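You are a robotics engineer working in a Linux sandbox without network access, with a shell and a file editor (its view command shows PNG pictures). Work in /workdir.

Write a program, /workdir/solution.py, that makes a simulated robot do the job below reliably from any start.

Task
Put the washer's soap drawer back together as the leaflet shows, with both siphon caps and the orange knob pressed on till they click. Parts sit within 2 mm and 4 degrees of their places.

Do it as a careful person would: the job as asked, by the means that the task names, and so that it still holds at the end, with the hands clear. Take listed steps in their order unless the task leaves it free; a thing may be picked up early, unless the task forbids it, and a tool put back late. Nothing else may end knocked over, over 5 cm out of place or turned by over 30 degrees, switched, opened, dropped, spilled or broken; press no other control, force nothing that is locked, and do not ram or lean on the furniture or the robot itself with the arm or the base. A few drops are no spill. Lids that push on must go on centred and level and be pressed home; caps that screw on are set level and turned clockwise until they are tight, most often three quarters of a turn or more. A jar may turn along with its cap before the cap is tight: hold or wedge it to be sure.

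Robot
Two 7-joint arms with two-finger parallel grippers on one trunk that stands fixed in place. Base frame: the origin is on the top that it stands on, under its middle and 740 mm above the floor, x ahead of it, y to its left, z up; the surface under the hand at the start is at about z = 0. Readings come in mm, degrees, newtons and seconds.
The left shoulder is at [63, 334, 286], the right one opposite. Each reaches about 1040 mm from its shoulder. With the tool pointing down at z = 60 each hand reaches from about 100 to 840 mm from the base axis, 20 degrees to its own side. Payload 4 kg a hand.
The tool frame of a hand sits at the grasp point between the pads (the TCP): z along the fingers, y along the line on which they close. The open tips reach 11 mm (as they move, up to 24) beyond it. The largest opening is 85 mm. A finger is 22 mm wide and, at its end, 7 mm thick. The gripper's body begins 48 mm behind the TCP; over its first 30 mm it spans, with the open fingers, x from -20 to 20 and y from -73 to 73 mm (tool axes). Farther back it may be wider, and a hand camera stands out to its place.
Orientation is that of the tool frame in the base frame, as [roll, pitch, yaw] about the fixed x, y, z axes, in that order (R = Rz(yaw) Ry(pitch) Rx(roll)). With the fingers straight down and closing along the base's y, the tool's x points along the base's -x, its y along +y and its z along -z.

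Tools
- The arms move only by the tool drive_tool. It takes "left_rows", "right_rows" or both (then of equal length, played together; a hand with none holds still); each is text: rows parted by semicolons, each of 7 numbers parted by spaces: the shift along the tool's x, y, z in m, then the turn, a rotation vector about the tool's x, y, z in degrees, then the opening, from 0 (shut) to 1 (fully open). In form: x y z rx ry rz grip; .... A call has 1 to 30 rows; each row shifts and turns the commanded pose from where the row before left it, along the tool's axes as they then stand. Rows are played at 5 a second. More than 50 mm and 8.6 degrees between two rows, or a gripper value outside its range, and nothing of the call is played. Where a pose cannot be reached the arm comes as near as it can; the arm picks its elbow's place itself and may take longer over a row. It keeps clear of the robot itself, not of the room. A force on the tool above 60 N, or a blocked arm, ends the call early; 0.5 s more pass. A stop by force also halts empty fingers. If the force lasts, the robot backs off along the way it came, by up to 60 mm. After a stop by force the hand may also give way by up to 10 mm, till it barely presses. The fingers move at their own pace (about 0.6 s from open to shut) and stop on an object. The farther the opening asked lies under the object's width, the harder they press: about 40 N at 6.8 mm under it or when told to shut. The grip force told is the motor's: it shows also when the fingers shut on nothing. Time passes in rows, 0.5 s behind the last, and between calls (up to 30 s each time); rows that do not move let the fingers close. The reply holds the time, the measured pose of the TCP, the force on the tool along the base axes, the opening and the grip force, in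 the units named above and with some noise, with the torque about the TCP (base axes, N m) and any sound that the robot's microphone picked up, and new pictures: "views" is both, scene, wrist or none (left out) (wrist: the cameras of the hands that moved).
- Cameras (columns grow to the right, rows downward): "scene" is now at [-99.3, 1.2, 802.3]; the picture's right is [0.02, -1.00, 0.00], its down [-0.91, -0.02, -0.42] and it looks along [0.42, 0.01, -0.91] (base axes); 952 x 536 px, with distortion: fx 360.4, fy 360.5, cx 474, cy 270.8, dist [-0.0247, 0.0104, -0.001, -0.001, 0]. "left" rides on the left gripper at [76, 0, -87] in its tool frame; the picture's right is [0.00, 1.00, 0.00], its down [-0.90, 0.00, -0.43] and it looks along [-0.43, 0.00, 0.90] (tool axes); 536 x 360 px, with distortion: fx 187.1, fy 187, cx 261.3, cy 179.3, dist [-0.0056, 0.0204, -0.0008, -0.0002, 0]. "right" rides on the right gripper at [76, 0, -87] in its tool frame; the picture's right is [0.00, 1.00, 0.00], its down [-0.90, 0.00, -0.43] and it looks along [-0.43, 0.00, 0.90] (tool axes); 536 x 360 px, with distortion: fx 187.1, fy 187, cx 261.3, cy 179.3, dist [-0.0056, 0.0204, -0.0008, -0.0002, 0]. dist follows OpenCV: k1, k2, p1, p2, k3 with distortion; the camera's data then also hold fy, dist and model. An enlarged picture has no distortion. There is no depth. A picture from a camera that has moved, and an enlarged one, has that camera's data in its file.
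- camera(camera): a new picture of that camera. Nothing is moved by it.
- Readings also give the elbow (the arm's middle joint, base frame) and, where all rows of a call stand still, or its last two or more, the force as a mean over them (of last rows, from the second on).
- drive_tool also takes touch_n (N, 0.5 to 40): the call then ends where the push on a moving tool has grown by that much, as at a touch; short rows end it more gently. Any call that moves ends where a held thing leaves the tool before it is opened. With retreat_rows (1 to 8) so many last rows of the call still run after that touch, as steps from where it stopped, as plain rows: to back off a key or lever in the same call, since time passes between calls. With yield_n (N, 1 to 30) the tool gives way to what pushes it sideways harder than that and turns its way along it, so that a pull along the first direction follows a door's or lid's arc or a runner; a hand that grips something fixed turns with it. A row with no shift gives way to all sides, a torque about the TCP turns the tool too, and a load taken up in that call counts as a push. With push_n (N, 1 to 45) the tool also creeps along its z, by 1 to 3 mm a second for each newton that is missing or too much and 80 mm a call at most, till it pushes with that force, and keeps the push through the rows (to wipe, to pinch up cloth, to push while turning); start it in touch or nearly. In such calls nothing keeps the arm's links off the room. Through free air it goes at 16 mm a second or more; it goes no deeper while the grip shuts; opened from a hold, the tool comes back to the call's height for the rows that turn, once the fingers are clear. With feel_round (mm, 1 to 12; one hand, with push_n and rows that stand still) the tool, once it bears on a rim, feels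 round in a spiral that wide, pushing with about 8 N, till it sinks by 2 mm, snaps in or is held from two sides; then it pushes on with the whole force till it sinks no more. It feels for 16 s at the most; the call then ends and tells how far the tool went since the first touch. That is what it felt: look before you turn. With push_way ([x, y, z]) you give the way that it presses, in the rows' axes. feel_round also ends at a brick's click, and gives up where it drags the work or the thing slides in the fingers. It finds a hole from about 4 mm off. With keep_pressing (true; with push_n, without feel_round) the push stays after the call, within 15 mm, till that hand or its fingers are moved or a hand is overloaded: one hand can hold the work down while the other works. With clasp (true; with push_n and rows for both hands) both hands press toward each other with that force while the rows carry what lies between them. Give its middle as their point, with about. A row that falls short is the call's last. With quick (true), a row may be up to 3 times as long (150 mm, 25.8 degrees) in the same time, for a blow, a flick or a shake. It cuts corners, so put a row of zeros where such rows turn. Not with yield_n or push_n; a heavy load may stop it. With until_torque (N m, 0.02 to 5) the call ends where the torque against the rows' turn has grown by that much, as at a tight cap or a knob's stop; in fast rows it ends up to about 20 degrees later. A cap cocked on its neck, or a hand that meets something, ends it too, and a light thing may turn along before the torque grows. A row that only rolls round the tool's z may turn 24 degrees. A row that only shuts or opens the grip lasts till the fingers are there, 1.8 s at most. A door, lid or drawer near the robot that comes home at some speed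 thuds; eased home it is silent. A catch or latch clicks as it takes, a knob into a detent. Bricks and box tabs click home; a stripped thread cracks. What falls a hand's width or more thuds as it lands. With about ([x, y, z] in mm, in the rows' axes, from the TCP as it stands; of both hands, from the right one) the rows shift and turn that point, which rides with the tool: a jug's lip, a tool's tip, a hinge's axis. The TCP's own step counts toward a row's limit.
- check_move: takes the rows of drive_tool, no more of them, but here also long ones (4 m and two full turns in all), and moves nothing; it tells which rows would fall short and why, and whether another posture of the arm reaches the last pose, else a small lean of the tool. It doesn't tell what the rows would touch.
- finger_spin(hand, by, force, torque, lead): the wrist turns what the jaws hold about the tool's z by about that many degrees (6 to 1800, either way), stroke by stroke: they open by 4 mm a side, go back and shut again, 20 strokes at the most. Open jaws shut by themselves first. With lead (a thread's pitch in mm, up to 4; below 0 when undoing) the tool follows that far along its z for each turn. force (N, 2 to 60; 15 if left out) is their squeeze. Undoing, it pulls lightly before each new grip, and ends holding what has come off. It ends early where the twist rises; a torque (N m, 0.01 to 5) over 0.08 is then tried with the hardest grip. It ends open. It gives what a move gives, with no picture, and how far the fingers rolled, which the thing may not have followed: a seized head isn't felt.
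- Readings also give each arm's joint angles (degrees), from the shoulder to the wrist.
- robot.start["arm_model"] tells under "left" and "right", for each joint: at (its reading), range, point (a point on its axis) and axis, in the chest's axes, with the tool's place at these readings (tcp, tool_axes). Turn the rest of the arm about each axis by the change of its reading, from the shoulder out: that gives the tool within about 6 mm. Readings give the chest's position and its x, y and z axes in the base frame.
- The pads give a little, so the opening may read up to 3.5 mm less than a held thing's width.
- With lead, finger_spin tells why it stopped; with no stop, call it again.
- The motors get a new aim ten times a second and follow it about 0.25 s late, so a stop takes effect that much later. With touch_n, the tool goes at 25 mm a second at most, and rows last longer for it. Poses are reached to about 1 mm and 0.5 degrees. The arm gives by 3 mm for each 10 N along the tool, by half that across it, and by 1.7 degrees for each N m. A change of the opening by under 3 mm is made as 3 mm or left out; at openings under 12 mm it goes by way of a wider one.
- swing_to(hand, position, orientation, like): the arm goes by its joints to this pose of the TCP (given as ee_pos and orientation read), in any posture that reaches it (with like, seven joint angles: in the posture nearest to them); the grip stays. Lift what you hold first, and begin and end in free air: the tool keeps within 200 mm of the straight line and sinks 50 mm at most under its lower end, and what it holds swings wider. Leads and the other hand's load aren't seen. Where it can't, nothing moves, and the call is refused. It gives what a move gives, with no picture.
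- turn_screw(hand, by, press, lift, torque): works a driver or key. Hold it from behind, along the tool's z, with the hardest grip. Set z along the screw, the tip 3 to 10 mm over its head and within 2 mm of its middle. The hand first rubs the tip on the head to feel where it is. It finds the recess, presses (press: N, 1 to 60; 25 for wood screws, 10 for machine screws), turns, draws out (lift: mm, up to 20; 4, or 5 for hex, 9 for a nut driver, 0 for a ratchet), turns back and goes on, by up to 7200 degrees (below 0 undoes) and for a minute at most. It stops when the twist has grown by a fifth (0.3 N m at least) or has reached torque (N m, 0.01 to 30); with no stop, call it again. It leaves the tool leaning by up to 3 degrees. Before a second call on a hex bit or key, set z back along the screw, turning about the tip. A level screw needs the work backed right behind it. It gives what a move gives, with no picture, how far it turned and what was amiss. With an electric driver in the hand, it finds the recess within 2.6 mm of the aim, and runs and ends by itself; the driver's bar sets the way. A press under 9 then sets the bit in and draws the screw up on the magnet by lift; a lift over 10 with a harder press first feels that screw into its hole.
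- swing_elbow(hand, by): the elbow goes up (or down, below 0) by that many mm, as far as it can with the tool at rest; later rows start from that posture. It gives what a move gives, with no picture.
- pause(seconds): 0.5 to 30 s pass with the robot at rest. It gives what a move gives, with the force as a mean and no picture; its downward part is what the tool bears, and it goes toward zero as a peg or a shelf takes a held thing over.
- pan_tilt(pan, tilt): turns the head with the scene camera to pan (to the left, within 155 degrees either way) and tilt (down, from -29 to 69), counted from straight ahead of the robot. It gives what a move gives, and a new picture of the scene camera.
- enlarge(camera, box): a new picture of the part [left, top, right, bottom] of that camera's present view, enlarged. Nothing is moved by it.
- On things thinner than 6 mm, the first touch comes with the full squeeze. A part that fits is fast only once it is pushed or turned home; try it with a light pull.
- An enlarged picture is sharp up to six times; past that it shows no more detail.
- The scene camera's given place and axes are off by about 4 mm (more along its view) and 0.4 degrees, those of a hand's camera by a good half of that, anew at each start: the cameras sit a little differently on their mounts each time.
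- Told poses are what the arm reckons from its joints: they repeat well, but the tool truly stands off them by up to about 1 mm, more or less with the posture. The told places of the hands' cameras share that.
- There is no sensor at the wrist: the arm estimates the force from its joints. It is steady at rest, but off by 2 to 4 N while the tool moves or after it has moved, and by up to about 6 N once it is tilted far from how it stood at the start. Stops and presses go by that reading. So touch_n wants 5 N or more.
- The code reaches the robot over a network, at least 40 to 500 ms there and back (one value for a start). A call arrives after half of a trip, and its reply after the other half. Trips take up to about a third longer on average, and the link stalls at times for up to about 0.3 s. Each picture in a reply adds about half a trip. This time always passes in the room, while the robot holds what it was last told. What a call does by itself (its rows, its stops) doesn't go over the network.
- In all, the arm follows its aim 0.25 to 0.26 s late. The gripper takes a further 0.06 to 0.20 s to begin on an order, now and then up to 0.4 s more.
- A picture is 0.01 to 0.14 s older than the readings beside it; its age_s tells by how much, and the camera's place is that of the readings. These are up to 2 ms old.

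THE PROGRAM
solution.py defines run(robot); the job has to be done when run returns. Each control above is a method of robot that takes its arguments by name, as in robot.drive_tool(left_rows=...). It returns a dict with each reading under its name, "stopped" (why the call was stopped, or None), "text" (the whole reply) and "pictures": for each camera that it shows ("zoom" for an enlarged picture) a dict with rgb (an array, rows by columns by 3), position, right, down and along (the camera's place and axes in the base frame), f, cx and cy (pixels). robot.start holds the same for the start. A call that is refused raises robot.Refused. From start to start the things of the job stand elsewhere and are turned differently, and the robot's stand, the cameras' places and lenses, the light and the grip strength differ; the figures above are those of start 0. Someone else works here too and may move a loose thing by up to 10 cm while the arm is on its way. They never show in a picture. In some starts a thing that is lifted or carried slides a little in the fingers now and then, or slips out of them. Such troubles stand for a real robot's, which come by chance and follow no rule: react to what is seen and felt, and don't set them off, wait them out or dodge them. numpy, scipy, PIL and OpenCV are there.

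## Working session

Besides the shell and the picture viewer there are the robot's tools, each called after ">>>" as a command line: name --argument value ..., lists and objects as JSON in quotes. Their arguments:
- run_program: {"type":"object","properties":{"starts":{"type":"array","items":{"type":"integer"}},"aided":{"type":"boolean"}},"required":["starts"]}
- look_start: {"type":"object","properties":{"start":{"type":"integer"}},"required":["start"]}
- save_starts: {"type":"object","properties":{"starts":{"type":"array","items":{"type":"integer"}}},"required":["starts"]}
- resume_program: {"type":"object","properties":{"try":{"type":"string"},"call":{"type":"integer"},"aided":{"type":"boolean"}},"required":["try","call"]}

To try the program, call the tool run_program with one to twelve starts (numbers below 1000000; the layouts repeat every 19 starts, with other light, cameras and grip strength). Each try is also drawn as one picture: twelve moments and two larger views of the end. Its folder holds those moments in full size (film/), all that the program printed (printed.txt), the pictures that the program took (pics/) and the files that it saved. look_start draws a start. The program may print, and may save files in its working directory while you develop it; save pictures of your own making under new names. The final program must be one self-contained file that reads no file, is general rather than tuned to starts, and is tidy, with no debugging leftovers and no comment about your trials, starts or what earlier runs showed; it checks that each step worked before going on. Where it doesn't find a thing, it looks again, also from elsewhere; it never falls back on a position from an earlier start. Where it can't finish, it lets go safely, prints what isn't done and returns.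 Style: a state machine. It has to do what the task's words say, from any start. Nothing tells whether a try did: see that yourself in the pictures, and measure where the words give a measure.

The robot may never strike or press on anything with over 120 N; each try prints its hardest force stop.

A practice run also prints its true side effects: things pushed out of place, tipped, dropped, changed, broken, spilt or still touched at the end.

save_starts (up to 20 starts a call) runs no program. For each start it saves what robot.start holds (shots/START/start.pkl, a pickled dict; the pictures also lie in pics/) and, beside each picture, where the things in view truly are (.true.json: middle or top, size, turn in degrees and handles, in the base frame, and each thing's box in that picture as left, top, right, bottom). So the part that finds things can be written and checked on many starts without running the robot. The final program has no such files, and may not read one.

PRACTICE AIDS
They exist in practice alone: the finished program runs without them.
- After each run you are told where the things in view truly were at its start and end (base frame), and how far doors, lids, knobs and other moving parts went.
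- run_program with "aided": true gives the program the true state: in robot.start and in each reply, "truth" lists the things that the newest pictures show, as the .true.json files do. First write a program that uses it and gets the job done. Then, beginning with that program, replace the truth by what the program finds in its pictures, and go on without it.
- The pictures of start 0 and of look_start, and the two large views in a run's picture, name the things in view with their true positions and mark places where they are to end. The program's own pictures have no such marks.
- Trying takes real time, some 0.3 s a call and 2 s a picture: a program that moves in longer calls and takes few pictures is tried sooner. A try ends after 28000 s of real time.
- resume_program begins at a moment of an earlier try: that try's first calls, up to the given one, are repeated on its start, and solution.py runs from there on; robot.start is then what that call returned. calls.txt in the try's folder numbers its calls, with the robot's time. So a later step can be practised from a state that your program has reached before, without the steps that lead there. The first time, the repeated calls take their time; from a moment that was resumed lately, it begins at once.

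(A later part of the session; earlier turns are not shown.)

```bash
cd /workdir && cat src/p1_head.py src/p2_solids.py src/p4_models.py
```

```text
"""Put the washer's soap drawer together, step by step as its leaflet shows.

Each part goes through the same states: find it with the head camera, measure
it from close by, pick it up, pass it to the other hand if it lay on its side,
line it up over its place by camera, lower it by feel, let go and check it.

Lengths are in mm, angles in degrees, forces in N. A pose is a 4 x 4 matrix, in
the robot's base frame unless said otherwise.
"""
import collections
import functools
import itertools

import cv2
import numpy as np
from scipy import ndimage
from scipy.optimize import least_squares
from scipy.spatial.transform import Rotation


# ---------------------------------------------------------------- geometry

X, Y, Z = np.eye(3)


def unit(v):
    v = np.asarray(v, float)
    return v / np.maximum(np.linalg.norm(v, axis=-1, keepdims=True), 1e-12)


def spin(vector):
    """Rotation matrix of a rotation vector."""
    return cv2.Rodrigues(np.radians(np.asarray(vector, float)))[0]


def spin_vector(R):
    return Rotation.from_matrix(R).as_rotvec(degrees=True)


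def pose(place=(0, 0, 0), R=None):
    T = np.eye(4)
    T[:3, 3] = place
    if R is not None:
        T[:3, :3] = R
    return T


def shift(x=0.0, y=0.0, z=0.0):
    return pose((x, y, z))


def turn(axis, degrees):
    return pose(R=spin(axis * degrees))


def twist(v):
    """Pose of a shift and a rotation vector, given as six numbers."""
    return pose(v[:3], spin(v[3:]))


def invert(T):
    return pose(-T[:3, :3].T @ T[:3, 3], T[:3, :3].T)


def about(point, T):
    """The move T, made about this point instead of the origin."""
    return shift(*point) @ T @ shift(*-np.asarray(point, float))


def raised(T, height):
    return shift(z=height) @ T


def backed(T, length):
    """A tool pose, drawn back along its fingers."""
    return T @ shift(z=-length)


def apply(T, points):
    return np.asarray(points, float) @ T[:3, :3].T + T[:3, 3]


def angle_between(a, b):
    return float(np.degrees(np.arccos(np.clip(unit(a) @ unit(b), -1, 1))))


def yaw_of(T):
    return float(np.degrees(np.arctan2(T[1, 0], T[0, 0])))


def roll_pitch_yaw(T):
    M = turn(Z, -yaw_of(T)) @ T
    return [float(np.degrees(np.arctan2(-M[1, 2], M[1, 1]))), float(np.degrees(np.arctan2(-M[2, 0], M[0, 0]))), yaw_of(T)]


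def blend(A, B, share):
    """The pose that lies `share` of the straight way from A to B."""
    R = A[:3, :3] @ spin(share * spin_vector(A[:3, :3].T @ B[:3, :3]))
    return pose(A[:3, 3] + share * (B[:3, 3] - A[:3, 3]), R)


def distance(A, B):
    """How far two poses lie apart, in mm and in degrees."""
    return (float(np.linalg.norm(A[:3, 3] - B[:3, 3])),
            float(np.linalg.norm(spin_vector(A[:3, :3].T @ B[:3, :3]))))


DOWN = turn(X, 180)


# ------------------------------------------------------------ solid models

FACES, CORNERS = 12, 20


class Block:
    """A box; `top` and `foot` draw its upper and lower face in by (dx, dy)."""

    SIDES = ((0, 1, 3, 2), (4, 6, 7, 5), (0, 4, 5, 1), (2, 3, 7, 6), (0, 2, 6, 4), (1, 5, 7, 3))

    def __init__(self, xs, ys, zs, top=(0, 0), foot=(0, 0), fillet=0.0):
        self.fillet = fillet
        self.corners = np.array([
            (x + sx * inset[0], y + sy * inset[1], z)
            for z, inset in zip(sorted(zs), (foot, top))
            for y, sy in zip(sorted(ys), (1, -1))
            for x, sx in zip(sorted(xs), (1, -1))], float)
        planes = []
        for side in self.SIDES:
            a, b, c, d = self.corners[list(side)]
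            normal = unit(np.cross(c - a, d - b))
            normal *= np.sign(normal @ (a - self.corners.mean(0)))
            planes.append([*normal, normal @ a])
        self.planes = np.array(planes)

    def edges(self):
        """Yields both ends of each edge and the normals of its two faces."""
        for i, j in itertools.combinations(range(6), 2):
            ends = sorted(set(self.SIDES[i]) & set(self.SIDES[j]))
            if len(ends) == 2:
                yield (*self.corners[ends], self.planes[i, :3], self.planes[j, :3])


class Round:
    """An upright cylinder or cone, with radii `rs` at the heights `zs`."""

    def __init__(self, centre, rs, zs):
        self.centre, self.rs, self.zs = np.array([*centre, 0.0]), rs, zs
        count = FACES - 2
        angles = np.arange(count) * 2 * np.pi / count
        ring = np.stack([np.cos(angles), np.sin(angles), 0 * angles], 1)
        self.corners = np.vstack([self.centre + r * ring + z * Z for r, z in zip(rs, zs)])
        inner = np.cos(np.pi / count) * np.array(rs)
        outward = unit(ring + np.roll(ring, 1, 0))
        normals = unit(outward * (zs[1] - zs[0]) + Z * (inner[0] - inner[1]))
        offsets = np.sum(normals * (self.centre + inner[0] * outward + zs[0] * Z), 1)
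        self.planes = np.vstack([np.c_[normals, offsets], [0, 0, 1, zs[1]], [0, 0, -1, -zs[0]]])


class Solids:
    """Convex bodies as stacked planes and corners, for distance and line-of-sight tests."""

    def __init__(self, planes, corners):
        self.planes, self.corners = planes, corners
        self.low, self.high = corners.min(1), corners.max(1)

    @classmethod
    def of(cls, bodies):
        return cls(np.reshape([np.resize(b.planes, (FACES, 4)) for b in bodies], (-1, FACES, 4)),
                   np.reshape([np.resize(b.corners, (CORNERS, 3)) for b in bodies], (-1, CORNERS, 3)))

    def moved(self, T):
        normals = self.planes[..., :3] @ T[:3, :3].T
        offsets = self.planes[..., 3] + normals @ T[:3, 3]
        return Solids(np.concatenate([normals, offsets[..., None]], -1), apply(T, self.corners))

    def __add__(self, other):
        return Solids(np.concatenate([self.planes, other.planes]), np.concatenate([self.corners, other.corners]))

    def gaps(self, points, within=100.0):
        """Distance of each point from the nearest body (below 0 inside), up to `within`."""
        gaps = np.full(len(points), float(within))
        if not len(points):
            return gaps
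        near = np.all((self.low - within < points.max(0)) & (self.high + within > points.min(0)), 1)
        for planes, low, high in zip(self.planes[near], self.low[near], self.high[near]):
            boxed = np.linalg.norm(points - np.clip(points, low, high), axis=1)
            close = np.flatnonzero(boxed < gaps.clip(1e-9))
            heights = (points[close] @ planes[:, :3].T - planes[:, 3]).max(1)
            gaps[close] = np.minimum(gaps[close], np.where(boxed[close] > 0, np.maximum(heights, boxed[close]), heights))
        return gaps

    def hide(self, points, eye, margin=-0.15):
        """Which points the bodies, grown by `margin`, hide from the eye; its own housing hides none."""
        hidden = np.zeros(len(points), bool)
        if not len(self.planes) or not len(points):
            return hidden
        sights = eye - points
        rays, centres = unit(sights), (self.low + self.high) / 2
        radii = np.linalg.norm(self.high - centres, axis=1) + 1.5 * abs(margin)
        offside = np.sum((centres - eye) ** 2, 1)[:, None] - ((centres - eye) @ rays.T) ** 2
        apart = (self.planes[..., :3] @ eye - self.planes[..., 3]).max(1) > 8
        for planes, passing in zip(self.planes[apart], (offside < radii[:, None] ** 2)[apart]):
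            close = np.flatnonzero(passing & ~hidden)
            rate = sights[close] @ planes[:, :3].T
            share = (planes[:, 3] + margin - points[close] @ planes[:, :3].T) / np.where(rate == 0, 1e-9, rate)
            enter, leave = np.where(rate < 0, share, 0).max(1), np.where(rate >= 0, share, 1).min(1)
            hidden[close] = np.minimum(leave, 1) > np.maximum(enter, 0)
        return hidden


NOTHING = Solids.of([])


class Shape:
    """A thing made of blocks and rounds, with the edges that a camera sees on it.

    `rings` are further circles (z, radius, depth) round its z axis: a groove, or
    the rim of a bore that is sunk by `depth` into the face at z.
    """

    def __init__(self, bodies, rings=(), spacing=3.0):
        self.solids = Solids.of(bodies)
        self.corners = np.vstack([b.corners for b in bodies])
        self.low, self.high = self.corners.min(0), self.corners.max(0)
        self.middle = (self.low + self.high) / 2
        self.rounds = [b for b in bodies if isinstance(b, Round)]
        self.spacing = spacing
        rows = [self._block_edges(b, Solids.of([o for o in bodies if o is not b]))
                for b in bodies if isinstance(b, Block)]
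        circles = {(*b.centre[:2], z, r) for b in self.rounds for r, z in zip(b.rs, b.zs)}
        rows += [self._circle(*c) for c in sorted(circles)] + [self._circle(0, 0, *ring) for ring in rings]
        rows = np.vstack(rows)
        rows = rows[self.solids.gaps(rows[:, :3], 1) > -0.1]
        self.points, self.tangents, self.faces_a, self.faces_b = np.split(rows[:, :12], 4, 1)
        self.fillets, self.depths = rows[:, 12:13], rows[:, 13:]

    def _block_edges(self, block, others):
        rows = []
        for a, b, face_a, face_b in block.edges():
            length = np.linalg.norm(b - a)
            if length >= 2.5:
                count = int(max(2, length / self.spacing))
                for share in (np.arange(count) + 0.5) / count:
                    rows.append([*(a + share * (b - a)), *unit(b - a), *face_a, *face_b, block.fillet, 0])
        rows = np.array(rows)
        keep = np.ones(len(rows), bool)
        if len(others.planes):
            for face, other in ((rows[:, 6:9], rows[:, 9:12]), (rows[:, 9:12], rows[:, 6:9])):
                beyond = rows[:, :3] + 0.1 * other
                flush = (others.gaps(beyond - 0.1 * face, 1) < 0) & (others.gaps(beyond + 0.1 * face, 1) > 0)
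                keep &= ~flush
        return rows[keep]

    def _circle(self, x, y, z, radius, depth=0.0):
        angles = np.linspace(0, 2 * np.pi, int(max(12, 2 * np.pi * radius / self.spacing)), endpoint=False)
        return np.array([[x + radius * c, y + radius * s, z, -s, c, 0, c, s, 0, 0, 0, 1, 0, depth]
                         for c, s in zip(np.cos(angles), np.sin(angles))])

    def outline(self, eye):
        """Points and tangents of the edges that show from `eye`, all in the shape's frame."""
        sight = unit(eye - self.points)
        corner = unit(self.faces_a + self.faces_b)
        rim = unit(np.cross(sight, self.tangents))
        rim *= np.sign(np.sum(rim * corner, 1))[:, None]
        on_rim = np.sum(self.faces_a * sight, 1) * np.sum(self.faces_b * sight, 1) < 0
        rounded = np.where(on_rim[:, None], rim, corner) - self.faces_a - self.faces_b
        probes, tangents = [self.points], [self.tangents]
        points = [self.points + self.fillets * rounded + self.depths * Z]
        for body in self.rounds:
            (r0, r1), (z0, z1) = body.rs, body.zs
            to_eye = eye - body.centre
            cosine = (r0 + (r1 - r0) * (to_eye[2] - z0) / (z1 - z0)) / max(np.hypot(*to_eye[:2]), 1e-6)
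            if abs(cosine) < 0.95:
                count = int(max(2, (z1 - z0) / self.spacing))
                shares = (np.arange(count)[:, None] + 0.5) / count
                for side in (-1, 1):
                    angle = np.arctan2(to_eye[1], to_eye[0]) + side * np.arccos(cosine)
                    out = np.array([np.cos(angle), np.sin(angle), 0])
                    a, b = body.centre + r0 * out + z0 * Z, body.centre + r1 * out + z1 * Z
                    points.append(a + shares * (b - a))
                    probes.append(points[-1])
                    tangents.append(np.tile(unit(b - a), (count, 1)))
        seen = ~self.solids.hide(np.vstack(probes), eye)
        return np.vstack(points)[seen], np.vstack(tangents)[seen]


# ------------------------------------------------- the drawer and its board
# The tub's frame lies on the table under the middle of the tub; x points to its
# rear, y to its left. A part's frame lies at the foot of its body and has the
# tub's axes when the part is in its place.

BOARD_TOP, TUB_FLOOR, TUB_RIM = 9.0, 12.0, 64.0
SLOT_X = 30.0
YELLOW_POST, BLUE_POST, KNOB_POST = (69, -42), (-12, -42), (74, 42)
SIDES = (-1, 1)


def ribs(across, middle, span, z0, z1):
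    """The two ribs of a guide slot, with tapered tops."""
    bodies = []
    for side in SIDES:
        width = (middle + side * 2.4, middle + side * 5.5)
        xs, ys, taper = (width, span, (1, 0)) if across == "x" else (span, width, (0, 1))
        bodies += [Block(xs, ys, (z0, z1 - 3)), Block(xs, ys, (z1 - 3, z1), top=taper)]
    return bodies


def post(centre, shoulder, top):
    return [Round(centre, (9.5, 9.5), (TUB_FLOOR, shoulder)),
            Round(centre, (5, 5), (shoulder, top - 1.5)),
            Round(centre, (5, 3.5), (top - 1.5, top))]


def plate(xs, ys):
    """A divider's plate, thinned along its lower edge."""
    return [Block(xs, ys, (0, 3), foot=(1.2, 1.2)), Block(xs, ys, (3, 51))]


def thimble(radius, height, chamfer, groove):
    """A cap or knob: open at its foot, with a groove and a chamfer at its top."""
    return Shape([Round((0, 0), (radius, radius), (0, height - chamfer)),
                  Round((0, 0), (radius, radius - chamfer), (height - chamfer, height))],
                 rings=[(groove, radius), (0, 7.6), (0, 5.4, 2.2)], spacing=1.2)


TUB_BODIES = ([Block((-110, 110), (-85, 85), (BOARD_TOP, TUB_FLOOR)),
               Block((-132, -110), (-76, 76), (BOARD_TOP, TUB_FLOOR)),
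               Block((-114, -110), (-60, 60), (TUB_FLOOR, 55)),
               Block((-117, -114), (-70, 70), (TUB_FLOOR, 55)),
               Block((-117, -114), (-70, 70), (55, 58), top=(0.8, 2.5))]
              + [Block((-110, 110), (81.9 * s, 85 * s), (TUB_FLOOR, TUB_RIM)) for s in SIDES]
              + [Block((106.9 * s, 110 * s), (-81.9, 81.9), (TUB_FLOOR, TUB_RIM)) for s in SIDES]
              + [b for s in SIDES for b in ribs("y", 0, (101 * s, 106.9 * s), TUB_FLOOR, 63)]
              + [b for s in SIDES for b in ribs("x", SLOT_X, (76 * s, 81.9 * s), TUB_FLOOR, 63)]
              + post(YELLOW_POST, 16, 45) + post(BLUE_POST, 16, 45) + post(KNOB_POST, 48, 60))
CLEATS = ([Block(xs, (-50, 50), (BOARD_TOP, 23)) for xs in ((-147, -133), (111, 125))]
          + [Block(xs, (86 * s, 100 * s), (BOARD_TOP, 23)) for xs in ((-85, -55), (75, 105)) for s in SIDES])
RACKS = ([Block((x - 8, x + 8), (175 + 2.7 * s, 175 + 14 * s), (BOARD_TOP, 21)) for x in (-85, 65) for s in SIDES]
         + [Block((x + 2.7 * s, x + 13.5 * s), (255, 315), (BOARD_TOP, 21)) for x in (-65, 35) for s in SIDES]
         + [Block((-105.5 + 7.5 * s, -105.5 + 17.5 * s), (y - 15, y + 15), (BOARD_TOP, 21))
            for y in (-275, -205) for s in SIDES])
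BOARD_BODIES = [Block((-150, 130), (-360, 360), (0, 8)), Block((-145.7, 125.7), (-355.7, 355.7), (8, BOARD_TOP))]

TUB = Shape(TUB_BODIES, spacing=4.0)
STATION = Shape(TUB_BODIES + BOARD_BODIES + CLEATS + RACKS, spacing=6.0)
CAP = thimble(10.4, 38.8, 1.5, 31.2)
KNOB = thimble(12.4, 22, 2.0, 13.6)
LONG = Shape(plate((-106, 106), (-2, 2)) + ribs("x", SLOT_X, (-7, 7), 0, 51))
SHORT = Shape(plate((-2, 2), (-39, 39)), spacing=2.0)
GATE = Shape(plate((-2, 2), (-39, 39)) + [Block((-2, 2), (-16, 16), (51, 65))], spacing=2.0)
COVER = Shape([Block((-10, 69), (-42, 42), (6, 9)), Block((-69, -58), (-42, 42), (6, 9)),
               Block((-10, 63), (-38.5, 38.5), (0, 6), foot=(1, 1)), Block((-66.5, -58), (-35, 35), (0, 6), foot=(1, 1)),
               Block((2, 42), (-7, 7), (9, 27), fillet=1.5)]
              + [Block((-58, -10), (29.5 * s, 42 * s), (6, 9)) for s in SIDES]
              + [Block((-58, -10), (29.5 * s, 38.5 * s), (0, 6), foot=(1, 1)) for s in SIDES], spacing=2.5)
FRONT = Shape([Block((-7, 7), (-95, 95), (0, 72), fillet=1.5), Block((-20.5, -7), (-50, 50), (38, 50), fillet=1.5)]
              + [Block((7, 13.6), (70.8 * s, 75 * s), (0, 50)) for s in SIDES]
              + [Block((10.6, 13.6), (64.7 * s, 70.8 * s), (0, 50)) for s in SIDES])

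# Round the board: the table, the leaflet behind it, the clothes airer to its
# right, and (in the base frame) the mast and boom of the robot's head.
TABLE = Solids.of([Block((-420, 260), (-520, 520), (-40, 0))])
LEAFLET = Shape([Block((0, 5), (-210, 210), (0, 303))], spacing=10.0)
AIRER = Solids.of([Block((-700, 800), (-900, -530), (-740, 1200))])
MAST = Solids.of([Round((0, 0), (56, 56), (0, 260))])
BOOM = Solids.of([Round((-50, 0), (75, 75), (260, 900))])
```

```bash
cd /workdir && cat src/p3_vision.py src/p5_parts.py
```

```text
# ----------------------------------------------------------------- pictures

MOUNT_SPREAD = np.array([2, 2, 3.5, 0.2, 0.2, 0.2])
VIEW_SPREAD = np.array([0.5, 0.5, 0.5, 0.15, 0.15, 0.1])


class Picture:
    """A camera picture. `mount` corrects the camera's told pose; `cover` hides things in it."""

    def __init__(self, data, mount=None, cover=NOTHING, camera=None):
        self.camera, self.rgb = camera, data["rgb"]
        self.height, self.width = self.rgb.shape[:2]
        axes = np.stack([data["right"], data["down"], data["along"]], 1)
        self.told = pose(data["position"], Rotation.from_matrix(axes).as_matrix())
        self.focal = np.array([data["f"], data.get("fy", data["f"])], float)
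        self.centre = np.array([data["cx"], data["cy"]], float) - 0.5
        self.lens = np.array(data.get("dist", np.zeros(5)), float)
        self.cover = cover
        self._blurred = {}
        self.remount(np.eye(4) if mount is None else mount)

    def remount(self, mount):
        self.T = self.told @ mount
        self.eye = self.T[:3, 3]

    def project(self, points, T=None):
        T = self.T if T is None else T
        local = (np.asarray(points, float) - T[:3, 3]) @ T[:3, :3]
        xy = local[..., :2] / np.maximum(local[..., 2:], 1.0)
        if self.lens.any():
            k1, k2, p1, p2, k3 = self.lens
            x, y = xy[..., 0], xy[..., 1]
            r2 = np.minimum(x * x + y * y, 4.0)
            gain = 1 + r2 * (k1 + r2 * (k2 + r2 * k3))
            xy = np.stack([x * gain + 2 * p1 * x * y + p2 * (r2 + 2 * x * x),
                           y * gain + p1 * (r2 + 2 * y * y) + 2 * p2 * x * y], -1)
        return self.centre + self.focal * xy

    def on_level(self, pixels, z):
        """Where the rays of these pixels meet the level plane at height z."""
        xy = (np.asarray(pixels, float).reshape(-1, 2) - self.centre) / self.focal
        if self.lens.any():
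            xy = cv2.undistortPoints(xy[:, None], np.eye(3), self.lens)[:, 0]
        rays = np.c_[xy, np.ones(len(xy))] @ self.T[:3, :3].T
        return self.eye + rays * ((z - self.eye[2]) / np.minimum(rays[:, 2:], -1e-3))

    def scale(self, point):
        """Pixels to a millimetre at this point."""
        return self.focal[0] / max((point - self.eye) @ self.T[:3, 2], 1.0)

    def holds(self, pixels, border=0.0):
        return np.all((pixels >= border) & (pixels <= np.array([self.width, self.height]) - 1 - border), -1)

    def blurred(self, sigma):
        if sigma not in self._blurred:
            self._blurred[sigma] = cv2.GaussianBlur(self.rgb.astype(np.float32), (0, 0), sigma)
        return self._blurred[sigma]


def sample(image, pixels):
    """Interpolated values of an image at a two-dimensional array of pixels."""
    pixels = pixels.astype(np.float32)
    return cv2.remap(image, pixels[..., 0], pixels[..., 1], cv2.INTER_LINEAR, borderMode=cv2.BORDER_REPLICATE)


# ------------------------------------------------------------- edge fitting

class EdgeScan:
    """Contrast in one picture along short lines across the edges of a posed shape."""

    STEPS = np.arange(-20, 21)

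    def __init__(self, picture, shape, T, reach, hidden_by):
        local, tangents = shape.outline(apply(invert(T), picture.eye))
        points = apply(T, local)
        pixels = picture.project(points)
        self.scale = picture.scale(apply(T, shape.middle))
        along = picture.project(points + 0.1 * tangents @ T[:3, :3].T) - pixels
        keep = picture.holds(pixels, 4) & (np.linalg.norm(along, axis=1) > 0.02 * self.scale)
        keep[keep] = ~(hidden_by.hide(points[keep], picture.eye) | picture.cover.hide(points[keep], picture.eye, 1.0))
        self.picture, self.local, self.points, self.pixels = picture, local[keep], points[keep], pixels[keep]
        along = unit(along[keep])
        self.across = along[:, ::-1] * (1, -1)
        self.step = max(0.35, reach * self.scale / self.STEPS[-1])
        self.contrast = np.zeros((len(along), len(self.STEPS)), np.float32)
        if len(along):
            image = picture.blurred(round(max(0.7, self.step), 1))
            offsets = self.step * np.arange(self.STEPS[0] - 1, self.STEPS[-1] + 2)
            lines = self.pixels[:, None] + offsets[:, None] * self.across[:, None]
            values = sum(sample(image, lines + side * along[:, None]) for side in (-1.5, 0, 1.5)) / 3
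            slope = np.linalg.norm(values[:, 2:] - values[:, :-2], axis=2) / (2 * self.step)
            self.contrast = slope * max(1.0, self.step)

    def peaks(self):
        """Offsets (pixels) of the contrast's peaks along each line, and their strengths from 0 to 1."""
        left, mid, right = self.contrast[:, :-2], self.contrast[:, 1:-1], self.contrast[:, 2:]
        nearby = ndimage.maximum_filter1d(self.contrast, 2 * int(3 / self.step) + 1, axis=1)[:, 1:-1]
        is_peak = (mid >= left) & (mid > right) & (mid > 3.0) & (mid > 0.3 * nearby)
        fine = 0.5 * (left - right) / np.minimum(left - 2 * mid + right, -1e-6)
        offsets = (self.STEPS[1:-1] + np.where(is_peak, fine, 0)) * self.step
        return offsets, np.where(is_peak, mid / (mid + 12.0), 0)

    def motion(self, frame):
        """Pixels that each edge point moves across its edge for each mm or degree about `frame`."""
        arm = self.points - frame[:3, 3]
        moves = [np.tile(axis, (len(arm), 1)) for axis in frame[:3, :3].T]
        moves += [np.radians(np.cross(axis, arm)) for axis in frame[:3, :3].T]
        return np.stack([np.sum((self.picture.project(self.points + 0.1 * m) - self.pixels) * self.across, 1) * 10
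                         for m in moves], 1)


class Fit:
    """Fits the pose of a shape to the edges in one or more pictures.

    `spread` tells how far the first guess may be off, along and about the axes
    of `frame` (the base's axes through the shape's middle, if none is given),
    and `drift` how far each camera may stand off its told place. The apparent
    size of a small shape is not trusted to tell its distance.

    Afterwards `T` is the pose, `support` the share of its edges that show, and
    `evidence` the length of the edges that show less that of those that don't.
    """

    def __init__(self, shape, T, pictures, spread, reach, hidden_by=NOTHING, frame=None, drift=0.0):
        self.shape, self.pictures, self.hidden_by = shape, pictures, hidden_by
        self.first, self.T = T, T
        self.frame = pose(apply(T, shape.middle)) if frame is None else frame
        sizing = drift + 120 / np.max(shape.high - shape.low)
        self.spread = np.maximum(np.r_[spread, np.tile((drift, drift, sizing), len(pictures))], 1e-4)
        self.change = np.zeros(len(self.spread))
        self.support, self.evidence, self.count = 0.0, 0.0, 0
        while reach > 1.6:
            self._search(reach)
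            reach /= 2.5
        for tolerance in (2.5, 1.2, 0.7):
            self._settle(tolerance)

    def _scans(self, reach):
        """The scans of all pictures, and how their edge points move with each unknown."""
        scans, rates = [], []
        for i, picture in enumerate(self.pictures):
            own, line = slice(6 + 3 * i, 9 + 3 * i), unit(apply(self.T, self.shape.middle) - picture.eye)
            moves = np.c_[picture.T[:3, :2], line]
            T = shift(*moves @ self.change[own]) @ self.T
            scan = EdgeScan(picture, self.shape, T, reach, self.hidden_by)
            if len(scan.points):
                scans.append(scan)
                rates.append(np.zeros((len(scan.points), len(self.spread))))
                rates[-1][:, :6] = scan.motion(self.frame)
                rates[-1][:, own] = rates[-1][:, :3] @ self.frame[:3, :3].T @ moves
        return scans, rates

    def _move(self, step):
        self.change = self.change + step
        self.T = self.frame @ twist(self.change[:6]) @ invert(self.frame) @ self.first

    def _leverage(self, rates):
        """Each point's share in fixing the pose, so that short edges have a say beside long ones."""
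        normal = rates.T @ rates + np.diag(30 * self.spread ** -2.0)
        shares = np.sum(rates * np.linalg.solve(normal, rates.T).T, 1) + 1e-9
        shares = np.minimum(shares, 6 * shares.mean())
        return shares / shares.sum()

    def _search(self, reach):
        """Coarse stage: a random search for the pose whose edges meet the most contrast."""
        scans, rates = self._scans(reach)
        if not scans:
            return
        rates = np.vstack([rate / scan.step for rate, scan in zip(rates, scans)])
        gains = np.vstack([s.peaks()[1] for s in scans])
        random = np.random.default_rng(0)
        chosen = random.choice(len(rates), 400, p=self._leverage(rates))
        rates, gains = rates[chosen], gains[chosen]
        rows, middle = np.arange(len(rates)), gains.shape[1] // 2
        width = np.minimum(self.spread, 0.5 * middle / np.maximum(np.sqrt(np.mean(rates ** 2, 0)), 1e-6))
        groups = [slice(0, 6)] + [slice(i, i + 2) for i in range(6, len(width), 3) if self.spread[i] > 0.3]
        best = np.zeros((1, len(width)))
        for stage, blur in enumerate((3.0, 2.5, 2.0, 1.5, 1.5, 1.0)):
            bell = np.exp(-0.5 * (np.arange(-9, 10) / blur) ** 2)
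            padded = np.pad(gains, ((0, 0), (9, 9)))
            field = np.max([w * padded[:, i:i + gains.shape[1]] for i, w in enumerate(bell)], 0)
            field[:, [0, -1]] = 0
            for group in groups:
                count, shrink = (700, 0.55 ** stage) if group.start == 0 else (150, 0.8 ** stage)
                trials = best[random.integers(len(best), size=count)]
                trials[:, group] += random.normal(size=trials[:, group].shape) * width[group] * shrink
                trials = np.vstack([best, trials])
                columns = np.clip(np.rint(trials @ rates.T).astype(int) + middle, 0, 2 * middle)
                scores = field[rows, columns].mean(1) - 0.004 * np.sum(((self.change + trials) / self.spread) ** 2, 1)
                best = trials[np.argsort(-scores)[:20]]
        self._move(best[0])

    def _settle(self, tolerance):
        """Fine stage: least squares on the nearest clear edge of each point."""
        scans, rates = self._scans(1.0)
        if not scans:
            return
        rates = np.vstack(rates)
        offsets, gains = (np.vstack(a) for a in zip(*[s.peaks() for s in scans]))
        slack = np.concatenate([np.full(len(s.points), max(1.0, 0.25 * s.scale)) for s in scans])
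        rows, step = np.arange(len(rates)), np.zeros(len(self.spread))
        for _ in range(4):
            misses = (offsets - (rates @ step)[:, None]) / (tolerance * slack[:, None])
            weights = gains / (1 + misses ** 2) ** 2
            chosen = weights.argmax(1)
            found, weight = offsets[rows, chosen], weights[rows, chosen] / slack ** 2
            normal = (rates.T * weight) @ rates + np.diag(self.spread ** -2.0)
            step = np.linalg.solve(normal, rates.T @ (weight * found) - self.change / self.spread ** 2)
        self._move(step)
        misses = (offsets - (rates @ step)[:, None]) / slack[:, None]
        self.support = float(np.minimum(2 * (gains * (np.abs(misses) < 1.2)).max(1), 1) @ self._leverage(rates))
        self.evidence = float(self.shape.spacing * np.sum((gains * np.exp(-0.5 * misses ** 2)).max(1) - 0.25))
        self.count = len(rates)


def calibrate(shape, T, pictures):
    """Finds how each camera sits on its mount, from pictures of a thing that stands level.

    Returns the cameras' mount corrections by name, and the thing's pose.
    """
    names = sorted({p.camera for p in pictures})
    spread = np.concatenate([(10, 10, 0.3, 0.03, 0.03, 2)] + [MOUNT_SPREAD * (2 if n == "scene" else 1) for n in names])

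    def unpack(state):
        return {n: twist(v) for n, v in zip(names, state[6:].reshape(-1, 6))}, T @ twist(state[:6])

    def misses(state):
        mounts, placed = unpack(state)
        errors = [invert(placed) @ p.told @ mounts[p.camera] @ local for p, local in seen]
        return np.concatenate([np.r_[E[:3, 3], spin_vector(E[:3, :3])] / VIEW_SPREAD for E in errors] + [state / spread])

    state = np.zeros(len(spread))
    for reach, slack in ((12, (6, 6, 6, 0.7, 0.7, 1.0)), (3, (1.5, 1.5, 1.5, 0.3, 0.3, 0.3))):
        fits = [Fit(shape, unpack(state)[1], [p], slack, reach) for p in pictures]
        seen = [(p, invert(p.T) @ fit.T) for p, fit in zip(pictures, fits) if fit.support > 0.45]
        state = least_squares(misses, state, loss="soft_l1", f_scale=2).x
        for picture in pictures:
            picture.remount(unpack(state)[0][picture.camera])
    return unpack(state)


# ----------------------------------------------------- parts and their grips

def tip_reach(opening):
    """How far the fingertips stand beyond the TCP at this opening."""
    return float(np.interp(opening, (20, 35, 50, 70, 85), (24, 23.3, 21.5, 16.5, 11)))


class Grip:
    """A way to hold a part: `T` is the tool's pose in the part's frame.

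    A `placing` grip leaves the part free to go into its place.
    """

    def __init__(self, T, width, cost, placing):
        self.T, self.width, self.cost, self.placing = T, width, cost, placing

    def opening(self, slack):
        return float(np.clip(self.width + slack, 13, 85))


def pinch(tips, inward, closing, width, cost=0.0, placing=False, leans=(0,)):
    """The grips whose fingertips reach `tips`, with the camera on either side."""
    grips = []
    for lean, side in itertools.product(leans, SIDES):
        z = spin(closing * lean) @ inward
        y = closing * side
        place = np.array(tips) - inward * 11 * abs(np.sin(np.radians(lean))) - z * tip_reach(width)
        grips.append(Grip(pose(place, np.stack([np.cross(y, z), y, z], 1)), width, cost + abs(lean) / 30, placing))
    return grips


def thimble_grips(shape, depths, levels):
    """From the top and from the foot, `depths` deep; from the side, with the pads' middle at `levels`."""
    width, height = 2 * shape.high[0], shape.high[2]
    grips = []
    for angle, (rank, depth) in itertools.product(range(0, 180, 30), enumerate(depths)):
        closing = spin(Z * angle) @ Y
        grips += pinch((0, 0, height - depth), -Z, closing, width, rank, placing=True)
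        grips += pinch((0, 0, depth), Z, closing, width, 1 + rank)
    for roll, (rank, level), beyond in itertools.product((0, -25, 25), enumerate(levels), (7.5, 4)):
        R = spin(Z * roll)
        cost = abs(roll) / 20 + rank + (7.5 - beyond) / 2
        grips += pinch(R @ (beyond, 0, level), R @ X, R @ Y, width, cost, leans=(0, -15, 15, -30, 30))
    return grips


def flat_grips(normal, tips, closing, width, cost):
    """Across a plate that lies on either face; `tips` is mirrored in its middle plane."""
    return [g for s in SIDES
            for g in pinch(tips + (s - 1) * (tips @ normal) * normal, -s * normal, closing, width, cost, leans=(0, -15, 15))]


def long_grips():
    grips = [g for x in (0, -12, -24) for g in pinch((x, 0, 34), -Z, Y, 4, abs(x) / 40, True, (0, -15, 15))]
    grips += flat_grips(Y, np.array([SLOT_X, 2.3, 22]), X, 11, 1.0)
    return grips + [g for x in (-48, 52) for g in flat_grips(Y, np.array([x, -3.0, 25.5]), Z, 51, 1.5)]


def cross_grips(depth):
    grips = [g for y in (0, -20, 20) for g in pinch((0, y, 35 if y else depth), -Z, X, 4, abs(y) / 10, True, (0, -15, 15))]
    return grips + flat_grips(X, np.array([-1.5, 0, 16]), Y, 78, 1.0)


def cover_grips():
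    return (pinch((20, 0, 11), -Z, Y, 14, 0, True, (0, -15, 15))
            + [g for s in SIDES for g in pinch((-24, 35.7 * s, 12), Z, Y, 12.5, 1)])


def front_grips():
    grips = [g for y in (0, -25, 25) for g in pinch((0, y, 58), -Z, X, 14, abs(y) / 25, True, (0, -15, 15))]
    return grips + [g for y in (-25, 25) for g in flat_grips(X, np.array([-5.0, y, 36]), Z, 72, 1.0)]


class Part:
    """A loose part: its look, its place in the tub's frame and what is known of it.

    `entry` is the height of its foot where it first meets its guides, `travel` its way from there.
    """

    def __init__(self, name, colour, shape, seat, entry, grips, rests):
        self.name, self.colour, self.shape, self.grips = name, colour, shape, grips
        self.seat, self.travel = shift(*seat), entry - seat[2]
        self.rests = [np.eye(4)] + rests
        self.round = bool(shape.rounds)
        self.size = shape.high - shape.low
        self.area = np.prod(np.sort(self.size)[1:])
        self.T, self.guesses = None, []
        self.placed = False

    def solids(self):
        return NOTHING if self.T is None else self.shape.solids.moved(self.T)

    def middle(self):
        return apply(self.T, self.shape.middle)

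    def corners(self):
        return apply(self.T, list(itertools.product(*zip(self.shape.low, self.shape.high))))

    def look_alikes(self, T):
        """This pose, and those turned end over end that could be taken for it."""
        standing = T[2, 2] > 0.8
        axes = [X] if self.round else [Z] if standing else [X, Y, Z]
        if self.shape in (SHORT, GATE):
            axes = [] if standing else [X]
        return [T] + [T @ about(self.shape.middle, turn(axis, 180)) for axis in axes]

    def canonical(self, T):
        """The one among the same-looking poses that the grips are laid out for."""
        if self.round:
            return T @ turn(Z, np.degrees(np.arctan2(-T[2, 1], -T[2, 0])))
        if self.shape in (SHORT, GATE) and T[0, 0] < 0:
            return T @ turn(Z, 180)
        return T

    def apart(self, A, B):
        """How far the part's middle moves, and by how much it turns, between two poses."""
        angle = angle_between(A[:3, 2], B[:3, 2]) if self.round else distance(A, B)[1]
        return float(np.linalg.norm(apply(A, self.shape.middle) - apply(B, self.shape.middle))), angle

    def distinct(self, poses):
        """The first few of these poses, leaving out those that are much like an earlier one."""
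        kept = []
        for T in poses:
            if len(kept) < 6 and all(np.any(np.greater(self.apart(T, other), (6, 20))) for other in kept):
                kept.append(T)
        return kept


def leaflet_parts():
    """The parts in the order of the leaflet's steps."""
    on_x, on_y = [turn(Y, 90), turn(Y, -90)], [turn(X, 90), turn(X, -90)]
    cap_grips, knob_grips = thimble_grips(CAP, (15, 11), (8, 13, 30)), thimble_grips(KNOB, (13, 9), (-1, 11))
    return [Part("yellow siphon cap", "yellow", CAP, (*YELLOW_POST, 16), 45, cap_grips, on_x[:1]),
            Part("blue siphon cap", "blue", CAP, (*BLUE_POST, 16), 45, cap_grips, on_x[:1]),
            Part("orange knob", "orange", KNOB, (*KNOB_POST, 48), 60, knob_grips, on_x[:1]),
            Part("long divider", "grey", LONG, (0, 0, TUB_FLOOR), TUB_RIM, long_grips(), on_y[:1]),
            Part("green gate", "green", GATE, (SLOT_X, 42, TUB_FLOOR), TUB_RIM, cross_grips(46), on_x[:1]),
            Part("short divider", "white", SHORT, (SLOT_X, -42, TUB_FLOOR), TUB_RIM, cross_grips(35), on_x[:1]),
            Part("softener cover", "blue", COVER, (-40, -42, 58), TUB_RIM, cover_grips(), [turn(Y, 168)]),
            Part("drawer front", "white", FRONT, (-124.3, 0, TUB_FLOOR), TUB_RIM, front_grips(), on_x)]
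```

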